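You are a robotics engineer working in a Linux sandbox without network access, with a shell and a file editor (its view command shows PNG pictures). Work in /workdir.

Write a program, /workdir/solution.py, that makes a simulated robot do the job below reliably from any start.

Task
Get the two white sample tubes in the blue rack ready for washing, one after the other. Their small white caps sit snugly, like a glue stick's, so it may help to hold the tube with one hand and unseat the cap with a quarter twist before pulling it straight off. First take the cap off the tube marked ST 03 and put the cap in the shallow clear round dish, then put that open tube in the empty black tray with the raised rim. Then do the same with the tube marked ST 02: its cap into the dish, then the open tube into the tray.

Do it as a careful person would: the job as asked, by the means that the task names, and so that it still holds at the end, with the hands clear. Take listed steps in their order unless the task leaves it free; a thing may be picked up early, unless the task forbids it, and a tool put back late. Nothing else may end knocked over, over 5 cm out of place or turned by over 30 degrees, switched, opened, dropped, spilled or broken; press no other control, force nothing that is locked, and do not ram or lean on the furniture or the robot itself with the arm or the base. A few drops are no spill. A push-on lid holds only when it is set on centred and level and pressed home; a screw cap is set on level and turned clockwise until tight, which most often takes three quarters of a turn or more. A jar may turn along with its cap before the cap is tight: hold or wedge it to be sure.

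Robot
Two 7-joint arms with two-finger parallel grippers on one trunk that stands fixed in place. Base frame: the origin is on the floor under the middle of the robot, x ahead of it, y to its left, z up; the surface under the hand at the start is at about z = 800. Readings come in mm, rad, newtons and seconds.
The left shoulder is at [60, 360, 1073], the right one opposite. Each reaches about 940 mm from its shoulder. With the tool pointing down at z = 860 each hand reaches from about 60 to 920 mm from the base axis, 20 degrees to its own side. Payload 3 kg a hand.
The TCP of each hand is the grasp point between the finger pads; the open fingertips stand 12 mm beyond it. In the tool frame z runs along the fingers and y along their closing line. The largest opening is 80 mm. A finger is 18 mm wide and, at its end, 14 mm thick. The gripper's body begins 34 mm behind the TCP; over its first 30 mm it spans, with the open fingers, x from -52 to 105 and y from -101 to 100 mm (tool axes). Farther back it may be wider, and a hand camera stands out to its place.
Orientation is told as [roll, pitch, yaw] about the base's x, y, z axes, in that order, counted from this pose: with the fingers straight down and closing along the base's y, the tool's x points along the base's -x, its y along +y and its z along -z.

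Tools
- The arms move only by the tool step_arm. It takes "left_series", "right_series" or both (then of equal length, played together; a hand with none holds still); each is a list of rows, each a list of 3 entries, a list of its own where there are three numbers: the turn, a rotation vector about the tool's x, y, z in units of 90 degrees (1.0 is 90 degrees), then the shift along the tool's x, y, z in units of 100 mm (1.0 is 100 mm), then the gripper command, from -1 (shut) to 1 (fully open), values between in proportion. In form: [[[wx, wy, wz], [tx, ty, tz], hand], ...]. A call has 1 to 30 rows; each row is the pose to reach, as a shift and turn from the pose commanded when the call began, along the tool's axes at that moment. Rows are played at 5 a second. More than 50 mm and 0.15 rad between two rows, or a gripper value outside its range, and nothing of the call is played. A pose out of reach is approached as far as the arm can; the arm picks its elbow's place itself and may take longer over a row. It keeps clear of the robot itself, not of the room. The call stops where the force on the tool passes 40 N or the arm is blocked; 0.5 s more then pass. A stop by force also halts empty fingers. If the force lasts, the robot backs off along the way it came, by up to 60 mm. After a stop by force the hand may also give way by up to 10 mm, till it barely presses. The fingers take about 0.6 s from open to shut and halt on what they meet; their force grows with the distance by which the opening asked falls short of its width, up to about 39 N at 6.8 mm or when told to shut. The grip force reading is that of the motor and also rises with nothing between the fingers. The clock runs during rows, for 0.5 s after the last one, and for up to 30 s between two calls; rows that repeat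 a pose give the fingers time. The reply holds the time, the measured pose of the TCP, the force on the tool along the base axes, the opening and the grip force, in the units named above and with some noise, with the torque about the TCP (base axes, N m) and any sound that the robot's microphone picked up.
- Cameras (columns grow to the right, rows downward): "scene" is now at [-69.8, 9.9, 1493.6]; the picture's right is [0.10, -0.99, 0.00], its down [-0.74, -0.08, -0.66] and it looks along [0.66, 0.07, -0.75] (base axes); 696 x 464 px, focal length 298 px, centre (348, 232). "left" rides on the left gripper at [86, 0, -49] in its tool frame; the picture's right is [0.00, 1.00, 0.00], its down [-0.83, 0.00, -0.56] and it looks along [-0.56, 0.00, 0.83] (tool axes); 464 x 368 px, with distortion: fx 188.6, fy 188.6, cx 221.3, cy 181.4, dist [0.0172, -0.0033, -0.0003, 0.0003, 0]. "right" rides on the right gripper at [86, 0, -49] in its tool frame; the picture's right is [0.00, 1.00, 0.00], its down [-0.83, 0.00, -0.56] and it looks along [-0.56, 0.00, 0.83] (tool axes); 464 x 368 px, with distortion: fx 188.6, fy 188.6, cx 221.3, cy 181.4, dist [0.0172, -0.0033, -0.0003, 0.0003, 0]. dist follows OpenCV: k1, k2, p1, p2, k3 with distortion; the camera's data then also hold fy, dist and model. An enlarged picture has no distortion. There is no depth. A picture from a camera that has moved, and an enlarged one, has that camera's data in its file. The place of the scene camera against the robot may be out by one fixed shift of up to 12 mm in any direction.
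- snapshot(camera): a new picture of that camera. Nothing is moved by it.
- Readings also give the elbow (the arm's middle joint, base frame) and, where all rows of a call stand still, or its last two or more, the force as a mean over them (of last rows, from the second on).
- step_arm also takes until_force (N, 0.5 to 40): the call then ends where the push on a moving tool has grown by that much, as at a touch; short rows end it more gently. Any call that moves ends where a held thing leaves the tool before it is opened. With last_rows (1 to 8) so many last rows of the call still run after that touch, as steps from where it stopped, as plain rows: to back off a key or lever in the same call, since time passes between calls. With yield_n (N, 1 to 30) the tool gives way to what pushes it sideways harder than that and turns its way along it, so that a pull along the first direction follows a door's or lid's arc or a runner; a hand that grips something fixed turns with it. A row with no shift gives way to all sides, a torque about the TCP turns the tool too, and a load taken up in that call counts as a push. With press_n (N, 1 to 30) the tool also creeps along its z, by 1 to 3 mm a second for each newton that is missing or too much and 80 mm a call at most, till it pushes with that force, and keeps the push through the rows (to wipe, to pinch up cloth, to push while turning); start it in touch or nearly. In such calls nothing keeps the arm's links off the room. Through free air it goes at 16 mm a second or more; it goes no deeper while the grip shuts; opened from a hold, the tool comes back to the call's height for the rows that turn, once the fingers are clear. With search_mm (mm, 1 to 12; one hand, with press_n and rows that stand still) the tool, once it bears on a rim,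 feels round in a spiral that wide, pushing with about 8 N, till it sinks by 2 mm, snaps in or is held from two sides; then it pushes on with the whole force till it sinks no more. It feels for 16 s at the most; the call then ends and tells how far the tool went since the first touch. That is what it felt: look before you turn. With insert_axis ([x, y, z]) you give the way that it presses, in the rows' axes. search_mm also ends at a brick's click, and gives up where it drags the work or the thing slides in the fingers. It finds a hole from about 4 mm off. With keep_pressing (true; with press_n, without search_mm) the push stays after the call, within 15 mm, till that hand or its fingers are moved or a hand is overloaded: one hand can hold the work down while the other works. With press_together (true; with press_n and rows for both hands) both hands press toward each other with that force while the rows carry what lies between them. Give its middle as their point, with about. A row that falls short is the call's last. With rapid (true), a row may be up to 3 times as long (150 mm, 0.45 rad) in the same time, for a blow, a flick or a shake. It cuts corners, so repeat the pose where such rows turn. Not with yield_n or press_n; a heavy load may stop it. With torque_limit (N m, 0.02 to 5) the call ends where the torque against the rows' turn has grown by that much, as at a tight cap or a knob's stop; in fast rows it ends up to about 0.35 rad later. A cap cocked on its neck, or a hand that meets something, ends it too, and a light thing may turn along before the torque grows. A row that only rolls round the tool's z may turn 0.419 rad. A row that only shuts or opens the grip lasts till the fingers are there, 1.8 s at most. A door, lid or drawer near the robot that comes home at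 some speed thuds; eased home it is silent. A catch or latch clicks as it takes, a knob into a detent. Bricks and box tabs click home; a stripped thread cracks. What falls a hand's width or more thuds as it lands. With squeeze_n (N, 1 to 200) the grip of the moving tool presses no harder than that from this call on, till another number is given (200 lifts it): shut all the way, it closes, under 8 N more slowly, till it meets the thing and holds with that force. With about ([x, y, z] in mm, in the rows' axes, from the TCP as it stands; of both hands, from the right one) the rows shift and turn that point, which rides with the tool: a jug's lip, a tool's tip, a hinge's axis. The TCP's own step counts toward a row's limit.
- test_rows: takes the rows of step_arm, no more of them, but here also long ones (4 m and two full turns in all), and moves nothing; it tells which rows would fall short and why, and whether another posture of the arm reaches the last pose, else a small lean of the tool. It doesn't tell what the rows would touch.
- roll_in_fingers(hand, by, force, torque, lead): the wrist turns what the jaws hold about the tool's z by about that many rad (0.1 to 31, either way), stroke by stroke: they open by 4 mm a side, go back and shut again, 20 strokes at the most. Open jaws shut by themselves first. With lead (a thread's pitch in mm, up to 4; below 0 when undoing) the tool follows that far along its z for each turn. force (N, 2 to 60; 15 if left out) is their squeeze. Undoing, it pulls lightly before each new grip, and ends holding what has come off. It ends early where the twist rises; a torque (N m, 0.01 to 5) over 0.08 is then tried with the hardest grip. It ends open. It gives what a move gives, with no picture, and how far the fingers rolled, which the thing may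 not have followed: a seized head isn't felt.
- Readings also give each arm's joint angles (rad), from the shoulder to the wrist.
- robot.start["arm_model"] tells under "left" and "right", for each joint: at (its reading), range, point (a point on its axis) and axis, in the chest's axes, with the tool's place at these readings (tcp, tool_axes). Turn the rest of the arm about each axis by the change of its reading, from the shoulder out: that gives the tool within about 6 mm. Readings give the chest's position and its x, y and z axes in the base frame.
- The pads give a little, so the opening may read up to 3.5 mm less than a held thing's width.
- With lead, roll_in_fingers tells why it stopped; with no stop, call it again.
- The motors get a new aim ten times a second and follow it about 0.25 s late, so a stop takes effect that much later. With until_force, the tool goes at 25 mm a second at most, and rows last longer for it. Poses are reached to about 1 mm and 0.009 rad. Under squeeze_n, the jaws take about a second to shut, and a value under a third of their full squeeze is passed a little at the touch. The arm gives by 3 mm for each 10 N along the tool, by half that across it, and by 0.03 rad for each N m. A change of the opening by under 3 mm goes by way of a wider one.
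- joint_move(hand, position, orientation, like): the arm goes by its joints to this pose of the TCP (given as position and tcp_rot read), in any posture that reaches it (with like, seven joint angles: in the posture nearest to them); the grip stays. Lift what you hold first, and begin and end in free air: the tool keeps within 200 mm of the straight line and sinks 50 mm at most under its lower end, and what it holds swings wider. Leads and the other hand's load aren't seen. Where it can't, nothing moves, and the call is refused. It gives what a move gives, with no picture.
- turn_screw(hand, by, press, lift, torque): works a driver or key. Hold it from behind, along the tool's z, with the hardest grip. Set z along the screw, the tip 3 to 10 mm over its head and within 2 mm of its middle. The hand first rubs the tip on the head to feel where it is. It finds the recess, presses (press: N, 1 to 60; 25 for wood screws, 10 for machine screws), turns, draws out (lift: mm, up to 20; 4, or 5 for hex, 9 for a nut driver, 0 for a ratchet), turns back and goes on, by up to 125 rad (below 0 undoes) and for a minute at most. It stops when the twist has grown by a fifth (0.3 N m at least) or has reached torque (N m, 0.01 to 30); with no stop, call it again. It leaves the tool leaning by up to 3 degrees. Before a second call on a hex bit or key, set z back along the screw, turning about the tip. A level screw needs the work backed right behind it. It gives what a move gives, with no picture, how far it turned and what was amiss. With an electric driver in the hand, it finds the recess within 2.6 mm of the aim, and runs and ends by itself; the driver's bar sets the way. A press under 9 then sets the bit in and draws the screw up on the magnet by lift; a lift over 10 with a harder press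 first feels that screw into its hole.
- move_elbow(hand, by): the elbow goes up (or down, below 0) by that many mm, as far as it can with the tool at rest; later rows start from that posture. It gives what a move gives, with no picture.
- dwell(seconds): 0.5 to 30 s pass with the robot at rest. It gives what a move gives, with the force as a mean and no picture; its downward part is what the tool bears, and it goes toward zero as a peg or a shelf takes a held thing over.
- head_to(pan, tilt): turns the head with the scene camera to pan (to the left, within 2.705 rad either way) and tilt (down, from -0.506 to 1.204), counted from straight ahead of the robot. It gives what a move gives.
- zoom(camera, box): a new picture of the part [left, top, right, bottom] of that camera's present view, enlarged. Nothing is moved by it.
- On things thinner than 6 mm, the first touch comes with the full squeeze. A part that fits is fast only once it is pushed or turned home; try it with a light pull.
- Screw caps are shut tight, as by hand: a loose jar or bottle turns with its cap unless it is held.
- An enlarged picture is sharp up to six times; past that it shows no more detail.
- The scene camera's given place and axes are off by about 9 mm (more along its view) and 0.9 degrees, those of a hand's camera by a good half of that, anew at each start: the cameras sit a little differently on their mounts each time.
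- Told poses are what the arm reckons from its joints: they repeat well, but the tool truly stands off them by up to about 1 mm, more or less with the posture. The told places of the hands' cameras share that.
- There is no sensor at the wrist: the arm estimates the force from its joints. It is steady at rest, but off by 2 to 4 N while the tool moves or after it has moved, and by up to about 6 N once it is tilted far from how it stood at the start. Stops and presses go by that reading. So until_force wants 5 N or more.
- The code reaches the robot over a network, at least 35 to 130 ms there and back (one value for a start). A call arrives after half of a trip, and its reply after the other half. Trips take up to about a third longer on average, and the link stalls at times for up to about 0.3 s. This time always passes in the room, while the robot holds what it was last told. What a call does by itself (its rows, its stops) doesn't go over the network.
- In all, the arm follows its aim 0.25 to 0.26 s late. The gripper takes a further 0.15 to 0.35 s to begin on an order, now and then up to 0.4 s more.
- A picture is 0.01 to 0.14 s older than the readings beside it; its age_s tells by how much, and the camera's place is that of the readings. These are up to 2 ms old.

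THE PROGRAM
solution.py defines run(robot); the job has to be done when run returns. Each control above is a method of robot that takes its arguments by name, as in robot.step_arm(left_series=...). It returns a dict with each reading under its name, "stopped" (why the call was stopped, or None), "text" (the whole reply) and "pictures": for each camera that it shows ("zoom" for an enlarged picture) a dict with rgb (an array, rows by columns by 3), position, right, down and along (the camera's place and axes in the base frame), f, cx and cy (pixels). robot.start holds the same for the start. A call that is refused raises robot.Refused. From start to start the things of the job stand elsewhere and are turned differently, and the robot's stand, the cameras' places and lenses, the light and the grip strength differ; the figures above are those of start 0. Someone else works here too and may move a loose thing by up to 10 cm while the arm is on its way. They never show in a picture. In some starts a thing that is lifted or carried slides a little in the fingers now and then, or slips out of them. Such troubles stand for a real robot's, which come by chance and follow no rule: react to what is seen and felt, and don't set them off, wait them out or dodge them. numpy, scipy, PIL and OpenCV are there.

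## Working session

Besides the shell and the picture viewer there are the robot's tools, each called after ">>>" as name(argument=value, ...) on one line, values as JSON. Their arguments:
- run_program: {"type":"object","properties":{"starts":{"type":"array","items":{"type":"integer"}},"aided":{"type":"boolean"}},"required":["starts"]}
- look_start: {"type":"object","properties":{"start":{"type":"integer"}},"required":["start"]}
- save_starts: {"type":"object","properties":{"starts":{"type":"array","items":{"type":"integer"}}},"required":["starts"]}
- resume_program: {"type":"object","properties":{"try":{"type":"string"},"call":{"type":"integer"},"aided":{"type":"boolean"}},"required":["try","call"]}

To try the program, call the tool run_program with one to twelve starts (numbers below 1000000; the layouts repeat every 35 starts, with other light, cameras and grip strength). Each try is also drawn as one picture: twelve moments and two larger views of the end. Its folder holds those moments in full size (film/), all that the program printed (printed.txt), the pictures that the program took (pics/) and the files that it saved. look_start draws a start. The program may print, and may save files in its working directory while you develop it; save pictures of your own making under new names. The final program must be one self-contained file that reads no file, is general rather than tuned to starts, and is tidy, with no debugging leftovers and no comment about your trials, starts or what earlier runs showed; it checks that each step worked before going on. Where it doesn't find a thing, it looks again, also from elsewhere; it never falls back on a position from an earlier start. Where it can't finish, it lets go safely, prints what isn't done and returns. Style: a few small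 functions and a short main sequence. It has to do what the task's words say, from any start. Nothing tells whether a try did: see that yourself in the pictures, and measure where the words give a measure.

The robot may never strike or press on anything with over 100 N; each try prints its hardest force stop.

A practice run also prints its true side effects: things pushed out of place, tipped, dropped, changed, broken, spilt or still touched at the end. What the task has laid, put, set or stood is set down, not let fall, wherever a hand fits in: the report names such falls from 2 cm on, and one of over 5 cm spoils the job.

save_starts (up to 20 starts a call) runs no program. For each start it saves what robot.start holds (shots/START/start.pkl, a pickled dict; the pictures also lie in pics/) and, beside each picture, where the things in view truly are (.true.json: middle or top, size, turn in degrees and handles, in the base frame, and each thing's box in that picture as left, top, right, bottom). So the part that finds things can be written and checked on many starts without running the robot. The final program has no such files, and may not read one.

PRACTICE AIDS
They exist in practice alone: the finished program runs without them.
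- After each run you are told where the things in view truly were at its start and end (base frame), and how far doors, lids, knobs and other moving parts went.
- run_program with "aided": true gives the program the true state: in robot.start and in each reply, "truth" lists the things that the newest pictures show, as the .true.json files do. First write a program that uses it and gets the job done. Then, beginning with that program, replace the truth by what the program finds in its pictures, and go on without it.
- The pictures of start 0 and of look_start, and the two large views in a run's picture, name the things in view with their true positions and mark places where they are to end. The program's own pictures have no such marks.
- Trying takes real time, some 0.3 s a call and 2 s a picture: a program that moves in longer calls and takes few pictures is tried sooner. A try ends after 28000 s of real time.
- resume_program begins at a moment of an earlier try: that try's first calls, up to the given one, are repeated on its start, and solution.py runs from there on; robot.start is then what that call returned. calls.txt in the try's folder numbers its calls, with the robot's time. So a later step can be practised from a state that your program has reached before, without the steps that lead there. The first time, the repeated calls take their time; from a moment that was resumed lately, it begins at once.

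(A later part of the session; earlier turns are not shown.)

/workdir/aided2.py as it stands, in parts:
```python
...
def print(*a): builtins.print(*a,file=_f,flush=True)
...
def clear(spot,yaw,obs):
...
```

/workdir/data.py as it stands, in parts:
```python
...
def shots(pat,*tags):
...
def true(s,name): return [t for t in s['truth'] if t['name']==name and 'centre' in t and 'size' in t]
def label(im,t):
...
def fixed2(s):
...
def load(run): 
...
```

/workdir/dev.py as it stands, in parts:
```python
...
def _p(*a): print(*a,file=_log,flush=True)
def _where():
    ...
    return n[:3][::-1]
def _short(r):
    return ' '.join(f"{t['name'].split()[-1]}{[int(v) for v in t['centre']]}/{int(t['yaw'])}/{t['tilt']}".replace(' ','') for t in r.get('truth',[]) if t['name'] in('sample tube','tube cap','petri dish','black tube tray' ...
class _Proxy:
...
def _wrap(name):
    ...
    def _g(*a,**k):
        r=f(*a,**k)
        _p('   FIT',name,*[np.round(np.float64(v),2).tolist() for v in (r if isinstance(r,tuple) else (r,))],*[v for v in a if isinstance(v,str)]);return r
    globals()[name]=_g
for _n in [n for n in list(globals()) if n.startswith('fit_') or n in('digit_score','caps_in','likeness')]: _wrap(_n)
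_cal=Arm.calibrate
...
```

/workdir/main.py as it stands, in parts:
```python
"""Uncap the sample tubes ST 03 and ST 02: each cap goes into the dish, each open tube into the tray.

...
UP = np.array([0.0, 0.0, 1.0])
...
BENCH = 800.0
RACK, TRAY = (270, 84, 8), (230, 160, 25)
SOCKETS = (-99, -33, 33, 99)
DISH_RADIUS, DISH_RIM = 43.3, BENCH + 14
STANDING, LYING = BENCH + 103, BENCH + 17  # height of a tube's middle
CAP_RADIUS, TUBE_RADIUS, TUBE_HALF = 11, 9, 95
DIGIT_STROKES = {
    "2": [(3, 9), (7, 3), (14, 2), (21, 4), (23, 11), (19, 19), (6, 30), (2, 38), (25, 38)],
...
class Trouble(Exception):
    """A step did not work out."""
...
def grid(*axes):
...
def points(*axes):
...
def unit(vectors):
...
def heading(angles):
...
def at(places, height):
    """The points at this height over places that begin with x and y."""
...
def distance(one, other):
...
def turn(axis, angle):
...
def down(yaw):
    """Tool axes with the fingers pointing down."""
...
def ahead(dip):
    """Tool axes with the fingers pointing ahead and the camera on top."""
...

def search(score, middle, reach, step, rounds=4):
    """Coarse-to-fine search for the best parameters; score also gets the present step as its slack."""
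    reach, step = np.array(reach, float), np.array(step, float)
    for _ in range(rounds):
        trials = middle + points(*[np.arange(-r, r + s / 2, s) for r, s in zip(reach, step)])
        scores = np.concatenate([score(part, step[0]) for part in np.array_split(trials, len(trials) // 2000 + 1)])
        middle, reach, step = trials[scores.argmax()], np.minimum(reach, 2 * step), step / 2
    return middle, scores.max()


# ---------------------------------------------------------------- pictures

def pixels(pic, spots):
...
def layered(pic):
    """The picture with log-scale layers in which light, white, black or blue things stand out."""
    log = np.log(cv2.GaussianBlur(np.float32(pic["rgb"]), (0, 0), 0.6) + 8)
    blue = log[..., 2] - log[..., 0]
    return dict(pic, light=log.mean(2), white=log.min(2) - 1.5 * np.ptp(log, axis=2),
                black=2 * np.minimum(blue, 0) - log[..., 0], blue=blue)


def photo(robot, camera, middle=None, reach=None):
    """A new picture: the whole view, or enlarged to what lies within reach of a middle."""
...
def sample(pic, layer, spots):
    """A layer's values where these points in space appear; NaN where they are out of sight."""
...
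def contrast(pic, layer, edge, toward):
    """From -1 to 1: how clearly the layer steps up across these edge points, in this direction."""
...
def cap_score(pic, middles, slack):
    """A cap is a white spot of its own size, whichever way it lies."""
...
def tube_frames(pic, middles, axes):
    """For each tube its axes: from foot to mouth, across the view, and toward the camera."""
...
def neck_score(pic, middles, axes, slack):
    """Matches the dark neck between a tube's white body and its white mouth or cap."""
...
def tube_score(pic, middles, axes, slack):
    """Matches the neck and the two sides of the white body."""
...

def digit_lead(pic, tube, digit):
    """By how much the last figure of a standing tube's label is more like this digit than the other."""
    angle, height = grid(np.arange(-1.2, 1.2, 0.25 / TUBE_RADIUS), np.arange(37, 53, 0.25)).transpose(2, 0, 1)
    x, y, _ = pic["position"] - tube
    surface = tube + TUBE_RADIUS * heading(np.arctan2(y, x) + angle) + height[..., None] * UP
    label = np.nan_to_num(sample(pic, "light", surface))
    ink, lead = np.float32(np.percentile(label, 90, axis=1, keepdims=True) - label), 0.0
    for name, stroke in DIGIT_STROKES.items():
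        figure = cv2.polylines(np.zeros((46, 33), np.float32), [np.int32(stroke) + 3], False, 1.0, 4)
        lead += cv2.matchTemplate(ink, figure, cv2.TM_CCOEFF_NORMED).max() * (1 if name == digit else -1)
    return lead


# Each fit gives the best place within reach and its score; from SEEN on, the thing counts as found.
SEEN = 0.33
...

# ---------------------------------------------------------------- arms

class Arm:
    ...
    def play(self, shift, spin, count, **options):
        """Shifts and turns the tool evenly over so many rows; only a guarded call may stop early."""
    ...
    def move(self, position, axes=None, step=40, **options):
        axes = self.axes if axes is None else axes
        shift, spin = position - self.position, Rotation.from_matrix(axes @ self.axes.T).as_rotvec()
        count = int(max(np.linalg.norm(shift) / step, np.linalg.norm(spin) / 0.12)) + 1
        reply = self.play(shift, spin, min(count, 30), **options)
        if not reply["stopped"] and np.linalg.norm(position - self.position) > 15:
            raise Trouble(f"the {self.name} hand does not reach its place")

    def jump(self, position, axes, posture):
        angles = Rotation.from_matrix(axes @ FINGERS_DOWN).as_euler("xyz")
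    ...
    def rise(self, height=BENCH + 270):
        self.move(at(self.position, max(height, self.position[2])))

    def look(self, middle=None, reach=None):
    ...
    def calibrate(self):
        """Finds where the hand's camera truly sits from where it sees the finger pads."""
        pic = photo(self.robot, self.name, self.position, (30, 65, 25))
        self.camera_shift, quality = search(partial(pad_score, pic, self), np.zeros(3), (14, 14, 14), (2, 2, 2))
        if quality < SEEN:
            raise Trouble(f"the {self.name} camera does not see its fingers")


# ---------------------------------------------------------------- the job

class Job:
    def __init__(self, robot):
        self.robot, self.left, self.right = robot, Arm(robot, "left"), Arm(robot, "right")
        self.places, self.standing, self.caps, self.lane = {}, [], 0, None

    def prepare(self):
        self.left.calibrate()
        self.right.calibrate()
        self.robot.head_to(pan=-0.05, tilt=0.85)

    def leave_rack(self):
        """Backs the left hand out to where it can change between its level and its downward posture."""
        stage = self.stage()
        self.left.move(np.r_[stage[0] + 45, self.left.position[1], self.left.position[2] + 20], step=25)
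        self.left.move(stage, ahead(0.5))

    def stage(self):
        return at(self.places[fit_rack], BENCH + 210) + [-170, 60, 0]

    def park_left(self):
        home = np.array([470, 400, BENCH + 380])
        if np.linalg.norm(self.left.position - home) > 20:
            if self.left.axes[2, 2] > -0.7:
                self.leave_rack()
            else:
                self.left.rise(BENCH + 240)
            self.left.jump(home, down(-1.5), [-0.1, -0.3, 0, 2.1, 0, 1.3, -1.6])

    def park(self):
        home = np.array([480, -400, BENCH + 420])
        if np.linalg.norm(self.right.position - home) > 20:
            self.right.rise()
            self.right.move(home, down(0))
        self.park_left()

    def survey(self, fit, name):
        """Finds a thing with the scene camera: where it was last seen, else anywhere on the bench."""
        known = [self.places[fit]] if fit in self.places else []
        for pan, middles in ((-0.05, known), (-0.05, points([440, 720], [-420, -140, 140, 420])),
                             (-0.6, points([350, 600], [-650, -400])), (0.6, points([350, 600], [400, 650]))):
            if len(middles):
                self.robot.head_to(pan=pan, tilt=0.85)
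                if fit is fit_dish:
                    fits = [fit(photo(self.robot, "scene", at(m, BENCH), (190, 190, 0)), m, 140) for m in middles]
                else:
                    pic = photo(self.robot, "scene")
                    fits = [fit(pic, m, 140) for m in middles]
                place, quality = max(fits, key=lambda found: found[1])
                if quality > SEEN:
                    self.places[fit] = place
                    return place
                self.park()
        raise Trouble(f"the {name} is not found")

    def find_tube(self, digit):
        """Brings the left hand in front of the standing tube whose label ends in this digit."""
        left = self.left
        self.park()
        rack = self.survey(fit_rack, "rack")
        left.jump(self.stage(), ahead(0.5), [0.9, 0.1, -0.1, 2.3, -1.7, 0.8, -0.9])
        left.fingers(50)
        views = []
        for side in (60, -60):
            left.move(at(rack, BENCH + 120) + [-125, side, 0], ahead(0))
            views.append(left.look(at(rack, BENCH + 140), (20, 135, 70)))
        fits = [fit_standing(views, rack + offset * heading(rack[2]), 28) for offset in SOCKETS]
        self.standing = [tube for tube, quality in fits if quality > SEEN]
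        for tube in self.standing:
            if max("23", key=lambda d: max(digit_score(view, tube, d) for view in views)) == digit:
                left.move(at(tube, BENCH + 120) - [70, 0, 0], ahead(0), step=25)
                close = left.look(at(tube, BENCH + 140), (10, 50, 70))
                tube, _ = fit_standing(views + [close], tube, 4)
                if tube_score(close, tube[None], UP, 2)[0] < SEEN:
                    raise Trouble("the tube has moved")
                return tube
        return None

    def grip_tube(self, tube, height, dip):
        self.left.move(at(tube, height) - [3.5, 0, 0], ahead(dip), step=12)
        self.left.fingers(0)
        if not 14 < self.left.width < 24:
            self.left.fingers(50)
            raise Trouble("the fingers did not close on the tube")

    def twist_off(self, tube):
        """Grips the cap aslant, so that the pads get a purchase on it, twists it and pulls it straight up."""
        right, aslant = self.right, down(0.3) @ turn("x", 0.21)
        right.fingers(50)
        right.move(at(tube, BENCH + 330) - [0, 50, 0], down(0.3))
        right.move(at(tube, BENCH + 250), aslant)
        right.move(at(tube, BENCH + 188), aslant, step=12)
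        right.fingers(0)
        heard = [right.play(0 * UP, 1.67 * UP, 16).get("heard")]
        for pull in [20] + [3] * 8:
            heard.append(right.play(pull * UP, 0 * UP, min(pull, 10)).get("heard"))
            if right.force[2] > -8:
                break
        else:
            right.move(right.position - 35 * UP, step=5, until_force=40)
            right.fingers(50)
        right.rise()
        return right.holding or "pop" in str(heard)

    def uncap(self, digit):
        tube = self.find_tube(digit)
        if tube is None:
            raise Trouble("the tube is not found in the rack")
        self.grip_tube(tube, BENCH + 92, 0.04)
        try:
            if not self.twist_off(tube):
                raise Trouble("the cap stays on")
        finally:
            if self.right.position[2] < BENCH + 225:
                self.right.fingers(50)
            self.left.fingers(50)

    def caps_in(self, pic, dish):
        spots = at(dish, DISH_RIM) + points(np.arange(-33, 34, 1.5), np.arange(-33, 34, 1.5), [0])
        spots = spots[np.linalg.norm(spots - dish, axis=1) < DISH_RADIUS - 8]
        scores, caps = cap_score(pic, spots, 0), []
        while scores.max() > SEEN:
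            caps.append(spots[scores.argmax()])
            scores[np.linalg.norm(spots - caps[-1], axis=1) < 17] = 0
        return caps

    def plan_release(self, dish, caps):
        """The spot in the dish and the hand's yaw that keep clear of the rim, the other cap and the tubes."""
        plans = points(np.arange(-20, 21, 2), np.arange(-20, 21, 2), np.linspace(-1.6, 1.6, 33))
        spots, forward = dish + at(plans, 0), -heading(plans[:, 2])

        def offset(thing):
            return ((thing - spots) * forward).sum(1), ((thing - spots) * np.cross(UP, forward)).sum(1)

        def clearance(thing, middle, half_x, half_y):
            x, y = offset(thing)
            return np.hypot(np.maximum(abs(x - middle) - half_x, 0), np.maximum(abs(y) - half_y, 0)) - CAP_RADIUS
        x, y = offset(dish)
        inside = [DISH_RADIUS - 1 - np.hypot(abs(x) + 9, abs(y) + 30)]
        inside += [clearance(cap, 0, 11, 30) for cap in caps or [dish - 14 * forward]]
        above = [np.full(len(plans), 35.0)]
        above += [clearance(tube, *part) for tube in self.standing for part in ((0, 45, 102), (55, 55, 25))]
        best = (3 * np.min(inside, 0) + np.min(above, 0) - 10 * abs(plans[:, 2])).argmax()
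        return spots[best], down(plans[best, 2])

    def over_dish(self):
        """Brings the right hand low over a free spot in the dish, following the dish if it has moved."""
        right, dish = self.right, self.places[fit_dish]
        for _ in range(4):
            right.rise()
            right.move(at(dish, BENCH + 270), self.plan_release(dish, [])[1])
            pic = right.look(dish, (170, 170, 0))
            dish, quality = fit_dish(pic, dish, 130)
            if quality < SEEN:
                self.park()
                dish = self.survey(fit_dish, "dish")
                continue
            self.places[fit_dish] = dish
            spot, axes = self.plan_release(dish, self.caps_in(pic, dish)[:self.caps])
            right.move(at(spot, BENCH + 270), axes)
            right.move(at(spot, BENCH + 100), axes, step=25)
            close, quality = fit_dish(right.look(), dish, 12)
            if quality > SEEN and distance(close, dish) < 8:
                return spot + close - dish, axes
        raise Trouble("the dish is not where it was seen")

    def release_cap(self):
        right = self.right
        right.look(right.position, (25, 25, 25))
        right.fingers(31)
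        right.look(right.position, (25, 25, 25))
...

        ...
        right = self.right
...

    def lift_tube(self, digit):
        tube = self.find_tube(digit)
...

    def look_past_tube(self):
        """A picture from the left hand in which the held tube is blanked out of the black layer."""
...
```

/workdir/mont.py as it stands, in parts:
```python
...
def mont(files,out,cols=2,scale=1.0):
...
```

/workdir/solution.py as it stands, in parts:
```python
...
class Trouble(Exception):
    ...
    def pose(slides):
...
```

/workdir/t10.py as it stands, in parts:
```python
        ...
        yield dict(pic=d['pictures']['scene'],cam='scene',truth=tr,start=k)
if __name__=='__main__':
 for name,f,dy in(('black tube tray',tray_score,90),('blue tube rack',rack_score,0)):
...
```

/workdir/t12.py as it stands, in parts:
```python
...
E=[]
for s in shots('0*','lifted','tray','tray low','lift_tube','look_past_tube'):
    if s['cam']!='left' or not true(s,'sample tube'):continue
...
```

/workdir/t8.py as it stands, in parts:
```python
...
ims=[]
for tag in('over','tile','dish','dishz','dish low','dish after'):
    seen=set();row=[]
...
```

View /workdir/v/a.png

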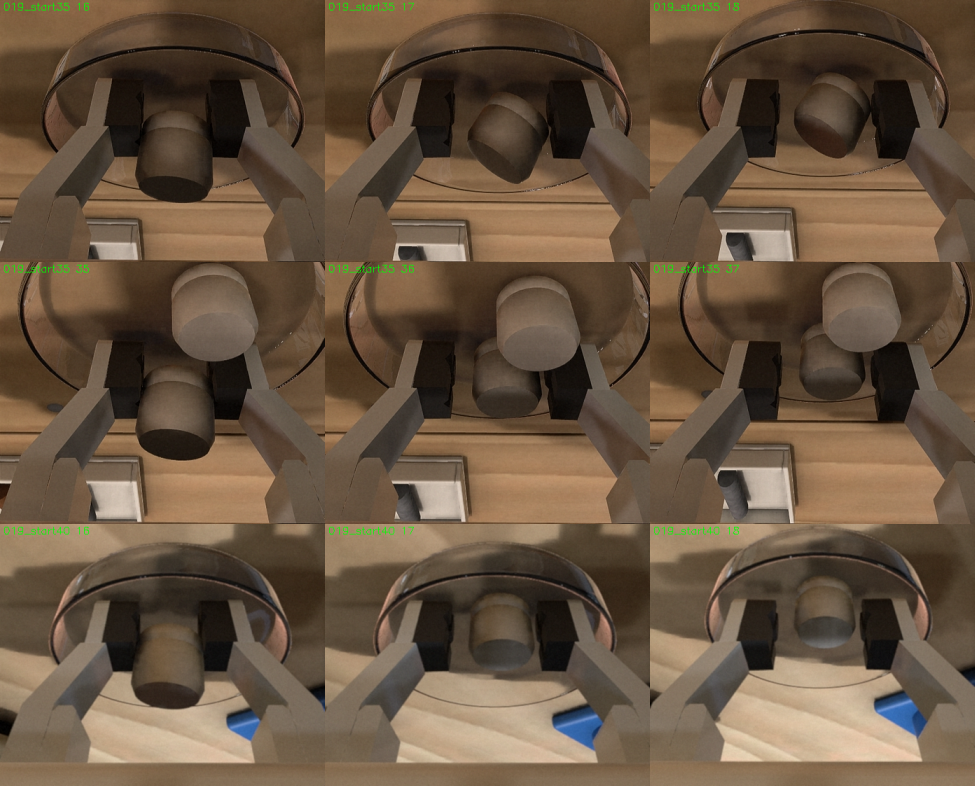

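```bash
cd /workdir && cat > t13.py <<'E'
from data import *
import main,json
from main import *
from types import SimpleNamespace as NS
np.set_printoptions(precision=2,suppress=True,linewidth=200)
def edges(s):
    spots=grid(np.arange(-23,7,.5),np.arange(-21,21,.5),[-13])[:,:,0]
    patch=cv2.GaussianBlur(np.nan_to_num(sample(fixed2(s),'light',s['pos']+spots@s['axes'].T)),(0,0),1.5)
    return np.dstack(np.gradient(patch))
def like(a,b): return cv2.matchTemplate(b,a[6:-6,16:-16],cv2.TM_CCOEFF_NORMED).max()
def hang(s): return any(np.linalg.norm(np.array(t['centre'])-s['pos']-[0,0,4])<10 for t in true(s,'tube cap'))
if __name__=='__main__':
  S=list(shots('016*','dish at','dish after'))
  print([(hang(b),round(float(like(edges(a),edges(b))),2)) for a,b in zip(S[::2],S[1::2])])
  S=list(shots('019*','release_cap'))
  print([(hang(b),round(float(like(edges(a),edges(b))),2)) for a,b in zip(S[::3],S[2::3])])
  ref=list(shots('016_start5','dish at'))[0];P=[]
  for n in('062','064','070'):
    j=json.load(open(f'runs/018_start5/pics/{n}_zoom.json'));j={k:np.array(v) for k,v in j.items()};j['rgb']=cv2.imread(f'runs/018_start5/pics/{n}_zoom.png')[...,::-1]
    P.append(edges(dict(ref,pic=j,pos=ref['pos']+([0,0,2.3] if n=='070' else 0))))
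  print(like(P[0],P[1]),like(P[0],P[2]))
  D=[]
  for s in shots('0*','lifted','tray','tray low','lift_tube','look_past_tube'):
    if s['cam']!='left' or not true(s,'sample tube'):continue
    t=min([np.array(t['centre']) for t in true(s,'sample tube')],key=lambda c:np.linalg.norm(c-s['pos']));t=(t-s['pos'])@s['axes']
    if np.linalg.norm(t)<70: D.append((s,fixed2(s),t))
  for hi,rh in((82,8),(82.5,8),(83,8),(81.5,8)):
    E=[]
    for s,pic,t in D:
        def score(T,slack):
            ax=heading(T[:,1])[:,[0,2,1]];m=s['pos']+(T[:,:1]*ax+[0,0,3])@s['axes'].T
            fr=tube_frames(pic,m,ax@s['axes'].T);sc=[]
            for h,r,w in((hi,rh,1),(67.7,9,-1)):
                e=m[:,None]+[[h,-.5*r,.87*r],[h,0,r],[h,.5*r,.87*r]]@fr
                sc+=[contrast(pic,'light',e,w*g*fr[:,:1]) for g in(max(slack,.4),7)]
            return np.mean(sc,0)
        m,sc=search(score,np.array([-25,0]),(40,.3),(1.5,.05))
        E.append([s['start'],t[0],m[0]-t[0],m[1],sc])
    E=np.array(E);print(hi,'mean',E.mean(0)[2:],'sd',E.std(0)[2:],'min',E.min(0)[2:],'max',E.max(0)[2:])
E
python t13.py
```

```text
[(False, 0.29), (True, 0.31), (False, 0.25), (False, 0.18), (False, 0.01), (False, 0.05), (False, 0.05), (False, -0.04), (False, -0.02), (False, 0.14), (True, 0.81), (False, 0.35), (False, 0.31), (True, 0.75)]
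[(False, 0.06), (False, 0.15), (False, 0.23)]
0.98959106 0.9583753
82 mean [ 0.17 -0.03  0.81] sd [5.17 0.12 0.07] min [-16.54  -0.25   0.58] max [10.25  0.44  0.92]
82.5 mean [-0.78 -0.02  0.81] sd [4.17 0.09 0.07] min [-14.82  -0.24   0.61] max [8.37 0.32 0.92]
83 mean [-1.89  0.    0.81] sd [3.63 0.08 0.07] min [-14.82  -0.23   0.61] max [6.55 0.27 0.92]
81.5 mean [ 1.67 -0.06  0.8 ] sd [5.37 0.12 0.07] min [-16.26  -0.26   0.57] max [13.62  0.39  0.92]
```

```bash
cd /workdir && python - <<'E'
from data import *
ims=[]
for s in shots('009*','lifted','tray','tray low'):
    if s['cam']!='left' or not true(s,'sample tube'):continue
    T=min(true(s,'sample tube'),key=lambda t:np.linalg.norm(t['centre']-s['pos']));t=(T['centre']-s['pos'])@s['axes']
    if t[0]<-25: ims.append(label(s['pic']['rgb'][:,120:330],f"{t.round().astype(int)} {T['tilt']}"))
mont(ims[:12],'v/a.png',6,1)
E
```

```text
(no output)
```

View /workdir/v/a.png

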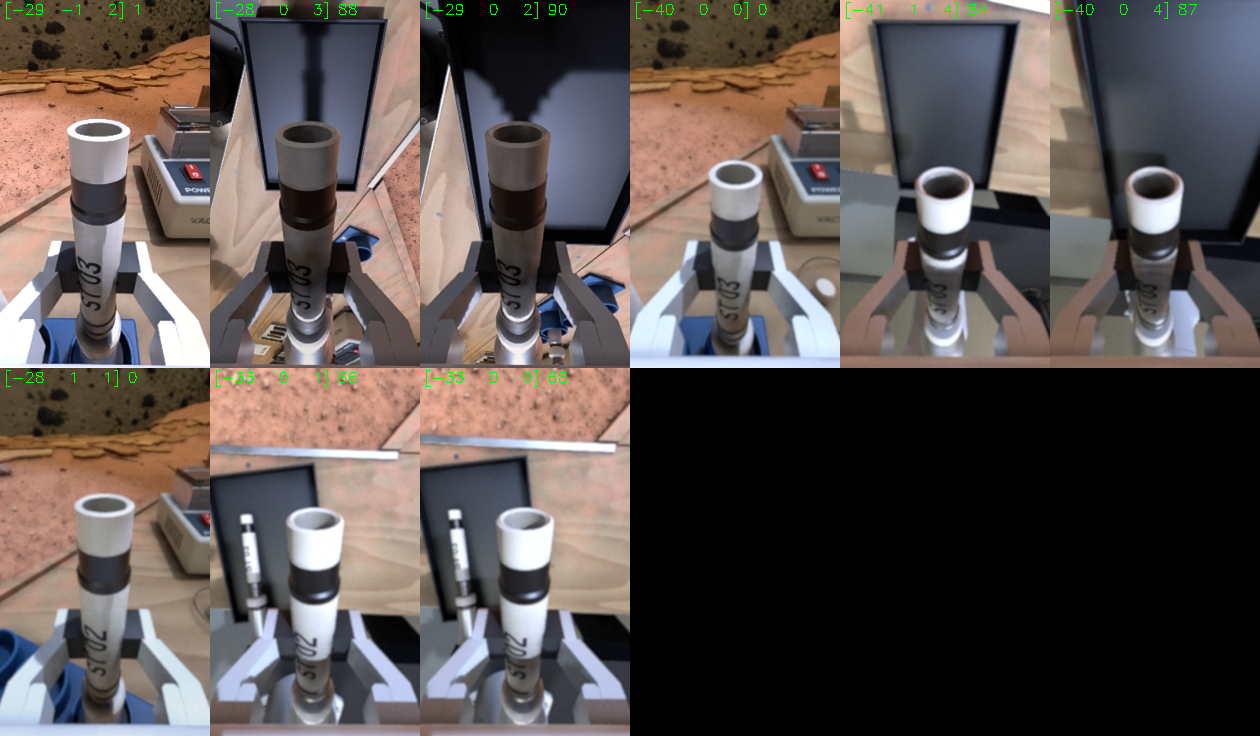

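```bash
cd /workdir && python - <<'E'
s=open('main.py').read()
def sub(a,b,new):
    global s
    i=s.index(a);j=s.index(b,i) if b else len(s);s=s[:i]+new+s[j:]
def rep(a,b):
    global s
    assert s.count(a)==1,(a,s.count(a));s=s.replace(a,b)
sub("def search(","# ---------------------------------------------------------------- pictures",'''def search(score, middle, reach, step, enough):
    """Coarse-to-fine search. Gives the best parameters and by how much their score exceeds enough."""
    reach, step = np.array(reach, float), np.array(step, float)
    for _ in range(5):
        trials = middle + points(*[np.arange(-r, r + s / 2, s) for r, s in zip(reach, step)])
        scores = np.concatenate([score(part, step[0]) for part in np.array_split(trials, len(trials) // 2000 + 1)])
        middle, reach, step = trials[scores.argmax()], np.minimum(reach, 2 * step), step / 2
    return middle, scores.max() - enough


''')
rep("black=2 * np.minimum(blue, 0) - log[..., 0]","black=-2 * abs(blue - 0.2) - log[..., 0]")
rep("def digit_lead(",'''def is_capped(pic, tube):
    """Whether a standing tube's top has the outline of a cap rather than that of the narrower mouth."""
    across, scores = unit(np.cross(UP, pic["position"] - tube)), []
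    for radius, top in ((10.5, 100), (8, 95.5)):
        sides = [contrast(pic, "white", tube + side * radius * across + points([0], [0], [88, 91, 94]), -side * across)
                 for side in (-1, 1)]
        scores.append(sum(sides) + 2 * contrast(pic, "white", tube + top * UP + np.outer([-4, 0, 4], across), -2 * UP))
    return scores[0] > scores[1]


def digit_lead(''')
sub("# Each fit gives","# ---------------------------------------------------------------- arms",'''# Each fit gives the best place within reach, and a margin that is above zero if the thing is seen there.

def fit_rack(pic, near, reach):
    return search(partial(outline_score, "blue", RACK, pic), at(near, 0), (reach, reach, 1.6), (12, 12, 0.15), 0.26)


def fit_tray(pic, near, reach):
    return search(partial(outline_score, "black", TRAY, pic), at(near, 0), (reach, reach, 1.6), (10, 10, 0.12), 0.36)


def fit_dish(pic, near, reach):
    return search(partial(dish_score, pic), at(near, DISH_RIM), (reach, reach, 0), (2.5, 2.5, 1), 0.38)


def fit_cap(pic, near, reach):
    return search(partial(cap_score, pic), at(near, BENCH + 11), (reach, reach, 0), (2, 2, 1), CAP_CONTRAST)


def fit_standing(pics, near, reach):
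    def score(middles, slack):
        return np.mean([tube_score(pic, middles, UP, slack) for pic in pics], 0)
    return search(score, at(near, STANDING), (reach, reach, 4), (4, 4, 4), 0.3)


def fit_lying(pic, near, reach):
    def score(poses, slack):
        return tube_score(pic, at(poses, LYING), heading(poses[:, 2]) - 0.06 * UP, slack + 1.5)
    return search(score, at(near, 0), (reach, reach, np.pi), (4, 4, 0.08), 0.4)


def fit_held(pic, arm):
    """Fits the middle of the tube in the fingers, along the tool's axes."""
    def score(middles, slack):
        return neck_score(pic, arm.place(middles), arm.axes[:, 0], slack)
    return search(score, np.array([-25, 0, 1.5]), (40, 0, 0), (2, 1, 1), 0.35)


def caps_in(pic, dish):
    spots = dish + points(np.arange(-33, 34, 1.5), np.arange(-33, 34, 1.5), [0])
    spots = spots[np.linalg.norm(spots - dish, axis=1) < DISH_RADIUS - 8]
    scores, caps = cap_score(pic, spots, 0), []
    while scores.max() > CAP_CONTRAST:
        caps.append(spots[scores.argmax()])
        scores[np.linalg.norm(spots - caps[-1], axis=1) < 17] = 0
    return caps


def new_white_spots(before, now):
    """The three places on the bench that have turned white most clearly between two scene pictures."""
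    spots = grid(np.arange(300, 900, 4), np.arange(-650, 600, 4), [BENCH + 12])[:, :, 0]
    old, new = [np.nan_to_num(sample(pic, "white", spots)) for pic in (before, now)]
    gain = ndimage.uniform_filter(new - np.maximum(ndimage.maximum_filter(old, 3), np.median(old)), 3)
    for _ in range(3):
        best = spots[np.unravel_index(gain.argmax(), gain.shape)]
        gain[np.linalg.norm(spots - best, axis=2) < 50] = -np.inf
        yield best


def plan_release(dish, caps, tubes):
    """The spot in the dish and the hand's axes that keep clear of the rim, the other cap and the tubes."""
    plans = points(np.arange(-20, 21, 2), np.arange(-20, 21, 2), np.linspace(-1.6, 1.6, 33))
    spots, tool_x = dish + at(plans, 0), -heading(plans[:, 2])

    def offset(thing):
        return ((thing - spots) * tool_x).sum(1), ((thing - spots) * np.cross(UP, tool_x)).sum(1)

    def clearance(thing, middle, half_x, half_y):
        x, y = offset(thing)
        return np.hypot(np.maximum(abs(x - middle) - half_x, 0), np.maximum(abs(y) - half_y, 0)) - CAP_RADIUS

    x, y = offset(dish)
    fingers = [DISH_RADIUS - 3 - np.hypot(abs(x) + 9, abs(y) + 30)]
    fingers += [clearance(cap, -2, 12, 30) for cap in caps or [dish - 14 * tool_x]]
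    body = [np.full(len(plans), 35.0)]
    body += [clearance(tube, *part) for tube in tubes for part in ((0, 45, 102), (55, 55, 25))]
    best = (3 * np.min(fingers, 0) + np.min(body, 0) - 10 * abs(plans[:, 2])).argmax()
    return spots[best], down(plans[best, 2])


''')
rep("DIGIT_STROKES = {","CAP_CONTRAST = 0.25\nDIGIT_STROKES = {")
sub("        self.camera_shift, quality","# ---------------------------------------------------------------- the job",'''        self.camera_shift, margin = search(partial(pad_score, pic, self), np.zeros(3), (14, 14, 14), (2, 2, 2), 0.5)
        if margin < 0:
            self.move(self.position - [40, 0, 0])
            raise Trouble(f"the {self.name} camera does not see its fingers")

    def edges_between_fingers(self):
        """The edges seen where the top of a held cap would be."""
        spots = self.place(grid(np.arange(-23, 7, 0.5), np.arange(-21, 21, 0.5), [-13])[:, :, 0])
        patch = np.nan_to_num(sample(self.look(self.position, (25, 25, 25)), "light", spots))
        return np.dstack(np.gradient(cv2.GaussianBlur(patch, (0, 0), 1.5)))

    def lower(self, goal, axes, shortfall):
        """Goes gently down to the goal or to a touch, which must not come too early."""
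        if not self.move(goal + 30 * UP, axes, step=15, until_force=10):
            self.move(goal, axes, step=3, until_force=6)
        if self.position[2] > goal[2] + shortfall:
            raise Trouble(f"the {self.name} hand met something on its way down")


''')
rep('''            raise Trouble(f"the {self.name} hand does not reach its place")
''','''            raise Trouble(f"the {self.name} hand does not reach its place")
        return reply["stopped"]
''')
rep('''        self.move(at(self.position, max(height, self.position[2])))''','''        if height > self.position[2] + 3:
            self.move(at(self.position, height))''')
sub("class Job:",None,'''class Job:
    def __init__(self, robot):
        self.robot, self.left, self.right = robot, Arm(robot, "left"), Arm(robot, "right")
        self.places = {}  # where the rack, the dish and the tray were last seen
        self.standing = []  # the tubes in the rack
        self.bench_before = None  # scene picture from before a thing is taken up
        self.caps_done, self.taken_lane = 0, None

    def stage(self):
        """Where the left hand changes between pointing down and pointing at the rack."""
        return at(self.places["rack"], BENCH + 210) + [-170, 60, 0]

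    def leave_rack(self):
        left, stage = self.left, self.stage()
        left.move(np.r_[stage[0] + 45, left.position[1], left.position[2] + 20], step=25)
        left.move(stage, ahead(0.5))

    def park_left(self):
        if np.linalg.norm(self.left.position - LEFT_HOME) > 20:
            if self.left.axes[2, 2] > -0.3:
                self.leave_rack()
            self.left.rise(BENCH + 210 if self.left.axes[2, 2] > -0.7 else BENCH + 240)
            self.left.jump(LEFT_HOME, down(-1.5), [-0.1, -0.3, 0, 2.1, 0, 1.3, -1.6])

    def park(self):
        if np.linalg.norm(self.right.position - RIGHT_HOME) > 20:
            self.right.rise()
            self.right.move(RIGHT_HOME, down(0))
        self.park_left()

    def overview(self, pan=0.0):
        self.park()
        self.robot.head_to(pan=pan, tilt=0.85)
        return photo(self.robot, "scene")

    def survey(self, name, fit, enlarge=False):
        """Finds a thing with the scene camera, looking ahead first and then to either side."""
        for pan, ys in ((0.0, (-420, -140, 140, 420)), (-0.6, (-650, -400)), (0.6, (400, 650))):
            pic = self.overview(pan)
            fits = [fit(photo(self.robot, "scene", tile, (190, 190, 0)) if enlarge else pic, tile, 140)
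                    for tile in points((440, 720), ys, [BENCH])]
            place, margin = max(fits, key=lambda found: found[1])
            if margin > 0:
                self.places[name] = place
                return place
        raise Trouble(f"the {name} is not found")

    def prepare(self):
        self.left.calibrate()
        self.right.calibrate()
        self.survey("dish", fit_dish, enlarge=True)

    def find_tube(self, digit):
        """Brings the left hand before the standing tube with this last digit; gives its middle and a close view."""
        left, rack = self.left, self.survey("rack", fit_rack)
        left.jump(self.stage(), ahead(0.5), [0.9, 0.1, -0.1, 2.3, -1.7, 0.8, -0.9])
        left.fingers(50)
        views = []
        for side in (70, -70):
            left.move(at(rack, BENCH + 120) + [-125, side, 0], ahead(0))
            views.append(left.look(at(rack, BENCH + 140), (20, 135, 70)))
        fits = [fit_standing(views, rack + offset * heading(rack[2]), 28) for offset in SOCKETS]
        self.standing = [tube for tube, margin in fits if margin > 0]
        for tube in sorted(self.standing, key=lambda tube: -sum(digit_lead(view, tube, digit) for view in views)):
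            left.move(at(tube, BENCH + 120) - [70, 0, 0], ahead(0), step=25)
            close = left.look(at(tube, BENCH + 140), (10, 50, 70))
            tube, _ = fit_standing(views + [close], tube, 4)
            if fit_standing([close], tube, 0)[1] < 0:
                raise Trouble("the tube is not where it was seen")
            if digit_lead(close, tube, digit) > 0:
                return tube, close
        return None, None

    def grip_tube(self, tube, height, dip):
        self.left.move(at(tube, height) - [3.5, 0, 0], ahead(dip), step=12)
        self.left.fingers(0)
        if not 14 < self.left.width < 24:
            self.left.fingers(50)
            raise Trouble("the fingers did not close on the tube")

    def twist_off(self, tube):
        """Grips the cap aslant, which gives the pads a purchase on it, twists it and pulls it straight up."""
        right, aslant = self.right, down(0.3) @ turn("x", 0.21)
        right.fingers(50)
        right.move(at(tube, BENCH + 330) - [0, 50, 0], down(0.3))
        right.move(at(tube, BENCH + 250), aslant)
        right.move(at(tube, BENCH + 188), aslant, step=12)
        right.fingers(0)
        right.play(0 * UP, 1.67 * UP, 16)
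        for pull in [20] + [3] * 8:
            right.play(pull * UP, 0 * UP, min(pull, 10))
            if right.force[2] > -8:
                return right.rise()
        raise Trouble("the cap does not come off")

    def uncap(self, digit):
        self.bench_before = self.bench_before or self.overview()
        tube, close = self.find_tube(digit)
        if tube is None:
            raise Trouble("the tube is not found in the rack")
        if is_capped(close, tube):
            self.grip_tube(tube, BENCH + 92, 0.04)
            try:
                self.twist_off(tube)
                if not self.right.holding:
                    raise Trouble("the cap is not in the fingers")
            except Trouble:
                self.right.fingers(50)
                raise
            finally:
                self.left.fingers(50)

    def pick_up_cap(self):
        right = self.right
        for spot in new_white_spots(self.bench_before, self.overview()):
            _, axes = plan_release(spot, [], self.standing)
            right.move(at(spot, BENCH + 270), axes)
            cap, margin = fit_cap(right.look(spot, (80, 80, 0)), spot, 40)
            if margin > 0:
                right.fingers(40)
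                right.move(at(cap, BENCH + 270), axes)
                right.lower(at(cap, BENCH + 15), axes, 8)
                right.fingers(0)
                right.rise()
                if right.holding:
                    return
        raise Trouble("the cap fell and could not be picked up")

    def over_dish(self):
        """Brings the right hand low over a free spot in the dish, following the dish if it has moved."""
        right, dish = self.right, self.places["dish"]
        for _ in range(4):
            right.rise()
            right.move(at(dish, BENCH + 270), plan_release(dish, [], self.standing)[1])
            pic = right.look(dish, (170, 170, 0))
            dish, margin = fit_dish(pic, dish, 130)
            if margin < 0:
                dish = self.survey("dish", fit_dish, enlarge=True)
                continue
            self.places["dish"] = dish
            spot, axes = plan_release(dish, caps_in(pic, dish)[:self.caps_done], self.standing)
            right.move(at(spot, BENCH + 270), axes)
            right.move(at(spot, BENCH + 100), axes, step=25)
            close, margin = fit_dish(right.look(), dish, 12)
            if margin > 0 and distance(close, dish) < 10:
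                return spot + close - dish, axes
        raise Trouble("the dish is not where it was seen")

    def release_cap(self):
        """Opens the fingers, and stays low in the dish for as long as the light cap clings to a pad."""
        right = self.right
        held = right.edges_between_fingers()[6:-6, 16:-16]
        right.fingers(31)
        right.rise(right.position[2] + 6)
        for _ in range(20):
            if cv2.matchTemplate(right.edges_between_fingers(), held, cv2.TM_CCOEFF_NORMED).max() < 0.55:
                break
            self.robot.dwell(seconds=5)
        right.move(right.position + 25 * UP, step=5)
        right.rise()

    def put_cap(self, digit):
        right = self.right
        self.park_left()
        if not right.holding:
            self.pick_up_cap()
        spot, axes = self.over_dish()
        right.lower(at(spot, BENCH + 18), axes, 5)
        self.release_cap()
        pic = right.look(spot, (170, 170, 0))
        dish, margin = fit_dish(pic, spot, 130)
        if margin < 0 or len(caps_in(pic, dish)) <= self.caps_done:
            raise Trouble("the cap is not seen in the dish")
        self.caps_done, self.bench_before = self.caps_done + 1, None

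    def swing_over(self, pose, period):
        """Brings the left hand over a pose (x, y, heading); its yaw is that heading, give or take the period."""
        bearing = np.arctan2(pose[1] - LEFT_SHOULDER[1], pose[0] - LEFT_SHOULDER[0])
        yaw = bearing - 3.3 + (pose[2] - bearing + 3.3) % period
        posture = [-bearing, -0.1, 0, 2.2, 0, 1, yaw - bearing]
        self.left.jump(at(pose, BENCH + 240) - 25 * heading(yaw), down(yaw), posture)
        return yaw

    def pick_up_tube(self):
        left = self.left
        for spot in new_white_spots(self.bench_before, self.overview()):
            self.swing_over(at(spot, -1.5), np.pi)
            tube, margin = fit_lying(left.look(), spot, 70)
            if margin > 0:
                yaw = self.swing_over(tube + np.pi * UP, 2 * np.pi)
                tube, _ = fit_lying(left.look(), tube, 12)
                grip = at(tube, LYING) + 10 * heading(tube[2])
                left.fingers(40)
                left.move(at(grip, BENCH + 240))
                left.lower(grip, down(yaw) @ turn("y", -0.06), 8)
                left.fingers(0)
                left.rise(BENCH + 240)
                if left.holding:
                    return
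        raise Trouble("the tube fell and could not be picked up")

    def held_middle(self, pic):
        middle, margin = fit_held(pic, self.left)
        if margin < 0 or not self.left.holding:
            raise Trouble("the tube is not seen in the fingers")
        return middle

    def take_tube(self, digit):
        left = self.left
        self.bench_before = self.bench_before or self.overview()
        tube, _ = self.find_tube(digit)
        if tube is None:
            return self.pick_up_tube()
        self.grip_tube(tube, BENCH + 113, 0)
        left.move(left.position + 80 * UP, step=15)
        left.rise(BENCH + 85 + TUBE_HALF - self.held_middle(left.look())[0])
        self.leave_rack()

    def look_past_tube(self):
        """A picture from the left hand in which the held tube is blanked out of the black layer."""
        pic = self.left.look()
        outline = self.left.place(np.array([[-100, -15, 0], [-100, 15, 0], [110, 12, 0], [110, -12, 0]]))
        cv2.fillConvexPoly(pic["black"], np.int32(np.transpose(pixels(pic, outline))), np.nan)
        return pic

    def over_tray(self, tray):
        """Brings the left hand low over the tray in two steps, checking at each that the tray is still there."""
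        yaw = self.swing_over(tray, np.pi)
        for height, allowed in ((200, 45), (120, 12)):
            self.left.move(at(tray, BENCH + height) - 25 * heading(yaw), down(yaw))
            pic, before = self.look_past_tube(), tray
            tray, margin = fit_tray(pic, tray, 120)
            if margin < 0 or distance(tray, before) > allowed:
                raise Trouble("the tray is not where it was seen")
            yaw += (tray[2] - yaw + np.pi / 2) % np.pi - np.pi / 2
        return tray, yaw, pic

    def put_tube(self, digit):
        left, tray = self.left, self.survey("tray", fit_tray)
        if not left.holding:
            self.take_tube(digit)
        tray, yaw, pic = self.over_tray(tray)
        axes, across = down(yaw) @ turn("y", -0.05), heading(yaw + np.pi / 2)
        free = tray - self.places["rack"] if self.taken_lane is None else -self.taken_lane
        lane = across * np.copysign(33, across @ free)
        goal = at(tray, LYING - 2) + lane - axes @ self.held_middle(pic)
        left.move(goal + 70 * UP, axes)
        left.lower(goal, axes, 10)
        left.fingers(32)
        left.rise(BENCH + 240)
        pic = left.look()
        tray, tray_margin = fit_tray(pic, tray, 120)
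        if min(tray_margin, fit_lying(pic, tray + lane, 20)[1]) < 0:
            raise Trouble("the tube is not seen in the tray")
        self.taken_lane, self.bench_before = lane, None

    def finish(self):
        """Sets down whatever is still held and takes both hands clear."""
        self.park()
        for arm in (self.right, self.left):
            if arm.holding:
                arm.lower(at(arm.position, BENCH + 15), arm.axes, np.inf)
                arm.fingers(40)
        self.park()

    def attempt(self, step, *args):
        """Runs a step, which looks afresh each time, until it works. Gives the last trouble if it never does."""
        for _ in range(4):
            try:
                return step(*args)
            except (Trouble, self.robot.Refused) as trouble:
                last = str(trouble)
        return last


def run(robot):
    job = Job(robot)
    steps = [("get ready", job.prepare)]
    for mark in ("ST 03", "ST 02"):
        steps += [(f"take the cap off {mark}", partial(job.uncap, mark[-1])),
                  (f"put the cap of {mark} in the dish", partial(job.put_cap, mark[-1])),
                  (f"put {mark} in the tray", partial(job.put_tube, mark[-1]))]
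    for index, (_, step) in enumerate(steps):
        trouble = job.attempt(step)
        if trouble:
            print(f"Stopped: {trouble}. Not done:", "; ".join(name for name, _ in steps[index:]))
            break
    if job.attempt(job.finish):
        print("Not done: take the hands clear")
''')
rep("CAP_CONTRAST = 0.25\n","CAP_CONTRAST = 0.25\nLEFT_SHOULDER = (60, 360)\nLEFT_HOME, RIGHT_HOME = np.array([470, 400, BENCH + 380]), np.array([480, -400, BENCH + 420])\n")
open('main.py','w').write(s)
d=open('dev.py').read()
d=d.replace("('digit_score','caps_in','likeness')","('digit_lead','caps_in','is_capped')").replace("        _p('   FIT'","        if not(name.startswith('fit_') and r[1]<-.08 and 'survey' in _where2()): _p('   FIT'")
d=d.replace("def _short(r):","def _where2(): return _where()\ndef _short(r):")
open('dev.py','w').write(d)
E
cat main.py dev.py > solution.py; python -m pyflakes main.py 2>/dev/null; python - <<'E'
import sys;sys.path.insert(0,'/workdir')
import os;os.chdir('/workdir')
from data import *
from main import *
R=[]
for s in shots('0*','prez','pre2','find_tube'):
    if s['cam']!='left':continue
    p=fixed2(s)
    t=min([np.array(t['centre']) for t in true(s,'sample tube')],key=lambda c:abs(c[1]-s['pos'][1])+abs(c[2]-903))
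    if abs(t[1]-s['pos'][1])>10: continue
    m,sc=search(lambda T,b:tube_score(p,T,UP,b),t,[0,8,4],[4,4,4],0)
    R.append((bool(is_capped(p,m)),any(np.linalg.norm(c['centre']-t-[0,0,92])<9 for c in true(s,'tube cap'))))
from collections import Counter;print(Counter(R))
for s in shots('016*','tray after'):
    p=fixed2(s);t=min(true(s,'sample tube'),key=lambda t:np.linalg.norm(t['centre'][:2]-s['pos'][:2]));m,sc=fit_lying(p,np.array(t['centre'])+9,20);print((m-t['centre'])[:2].round(),round(sc,2),end=';')
print()
for s in shots('016*','dishz'):
    p=fixed2(s);d,_=fit_dish(p,true(s,'petri dish')[0]['centre'],10);C=caps_in(p,d);print(len(C),sum(np.linalg.norm(c['centre']-d)<40 for c in true(s,'tube cap')),round(fit_cap(p,d,30)[1]+.25,2),end='; ')
E
```

```text
Counter({(True, True): 22, (False, False): 21})
[ 0. -2.] 0.29;[-0. -2.] 0.3;[0. 0.] 0.44;[0. 1.] 0.43;[0. 4.] 0.4;[1. 3.] 0.36;[0. 1.] 0.34;[0. 0.] 0.34;[ 1. -1.] 0.38;[ 0. -0.] 0.37;[-1. -0.] 0.38;[-1.  0.] 0.38;[ 0. -0.] 0.35;[1. 0.] 0.35;
0 0 0.03; 1 1 1.21; 0 0 0.09; 1 1 0.96; 0 0 0.06; 1 1 1.08; 0 0 0.06; 1 1 0.75; 0 0 0.04; 1 1 1.27; 1 0 0.84; 0 0 0.07; 0 0 0.08; 1 1 0.85; 
```

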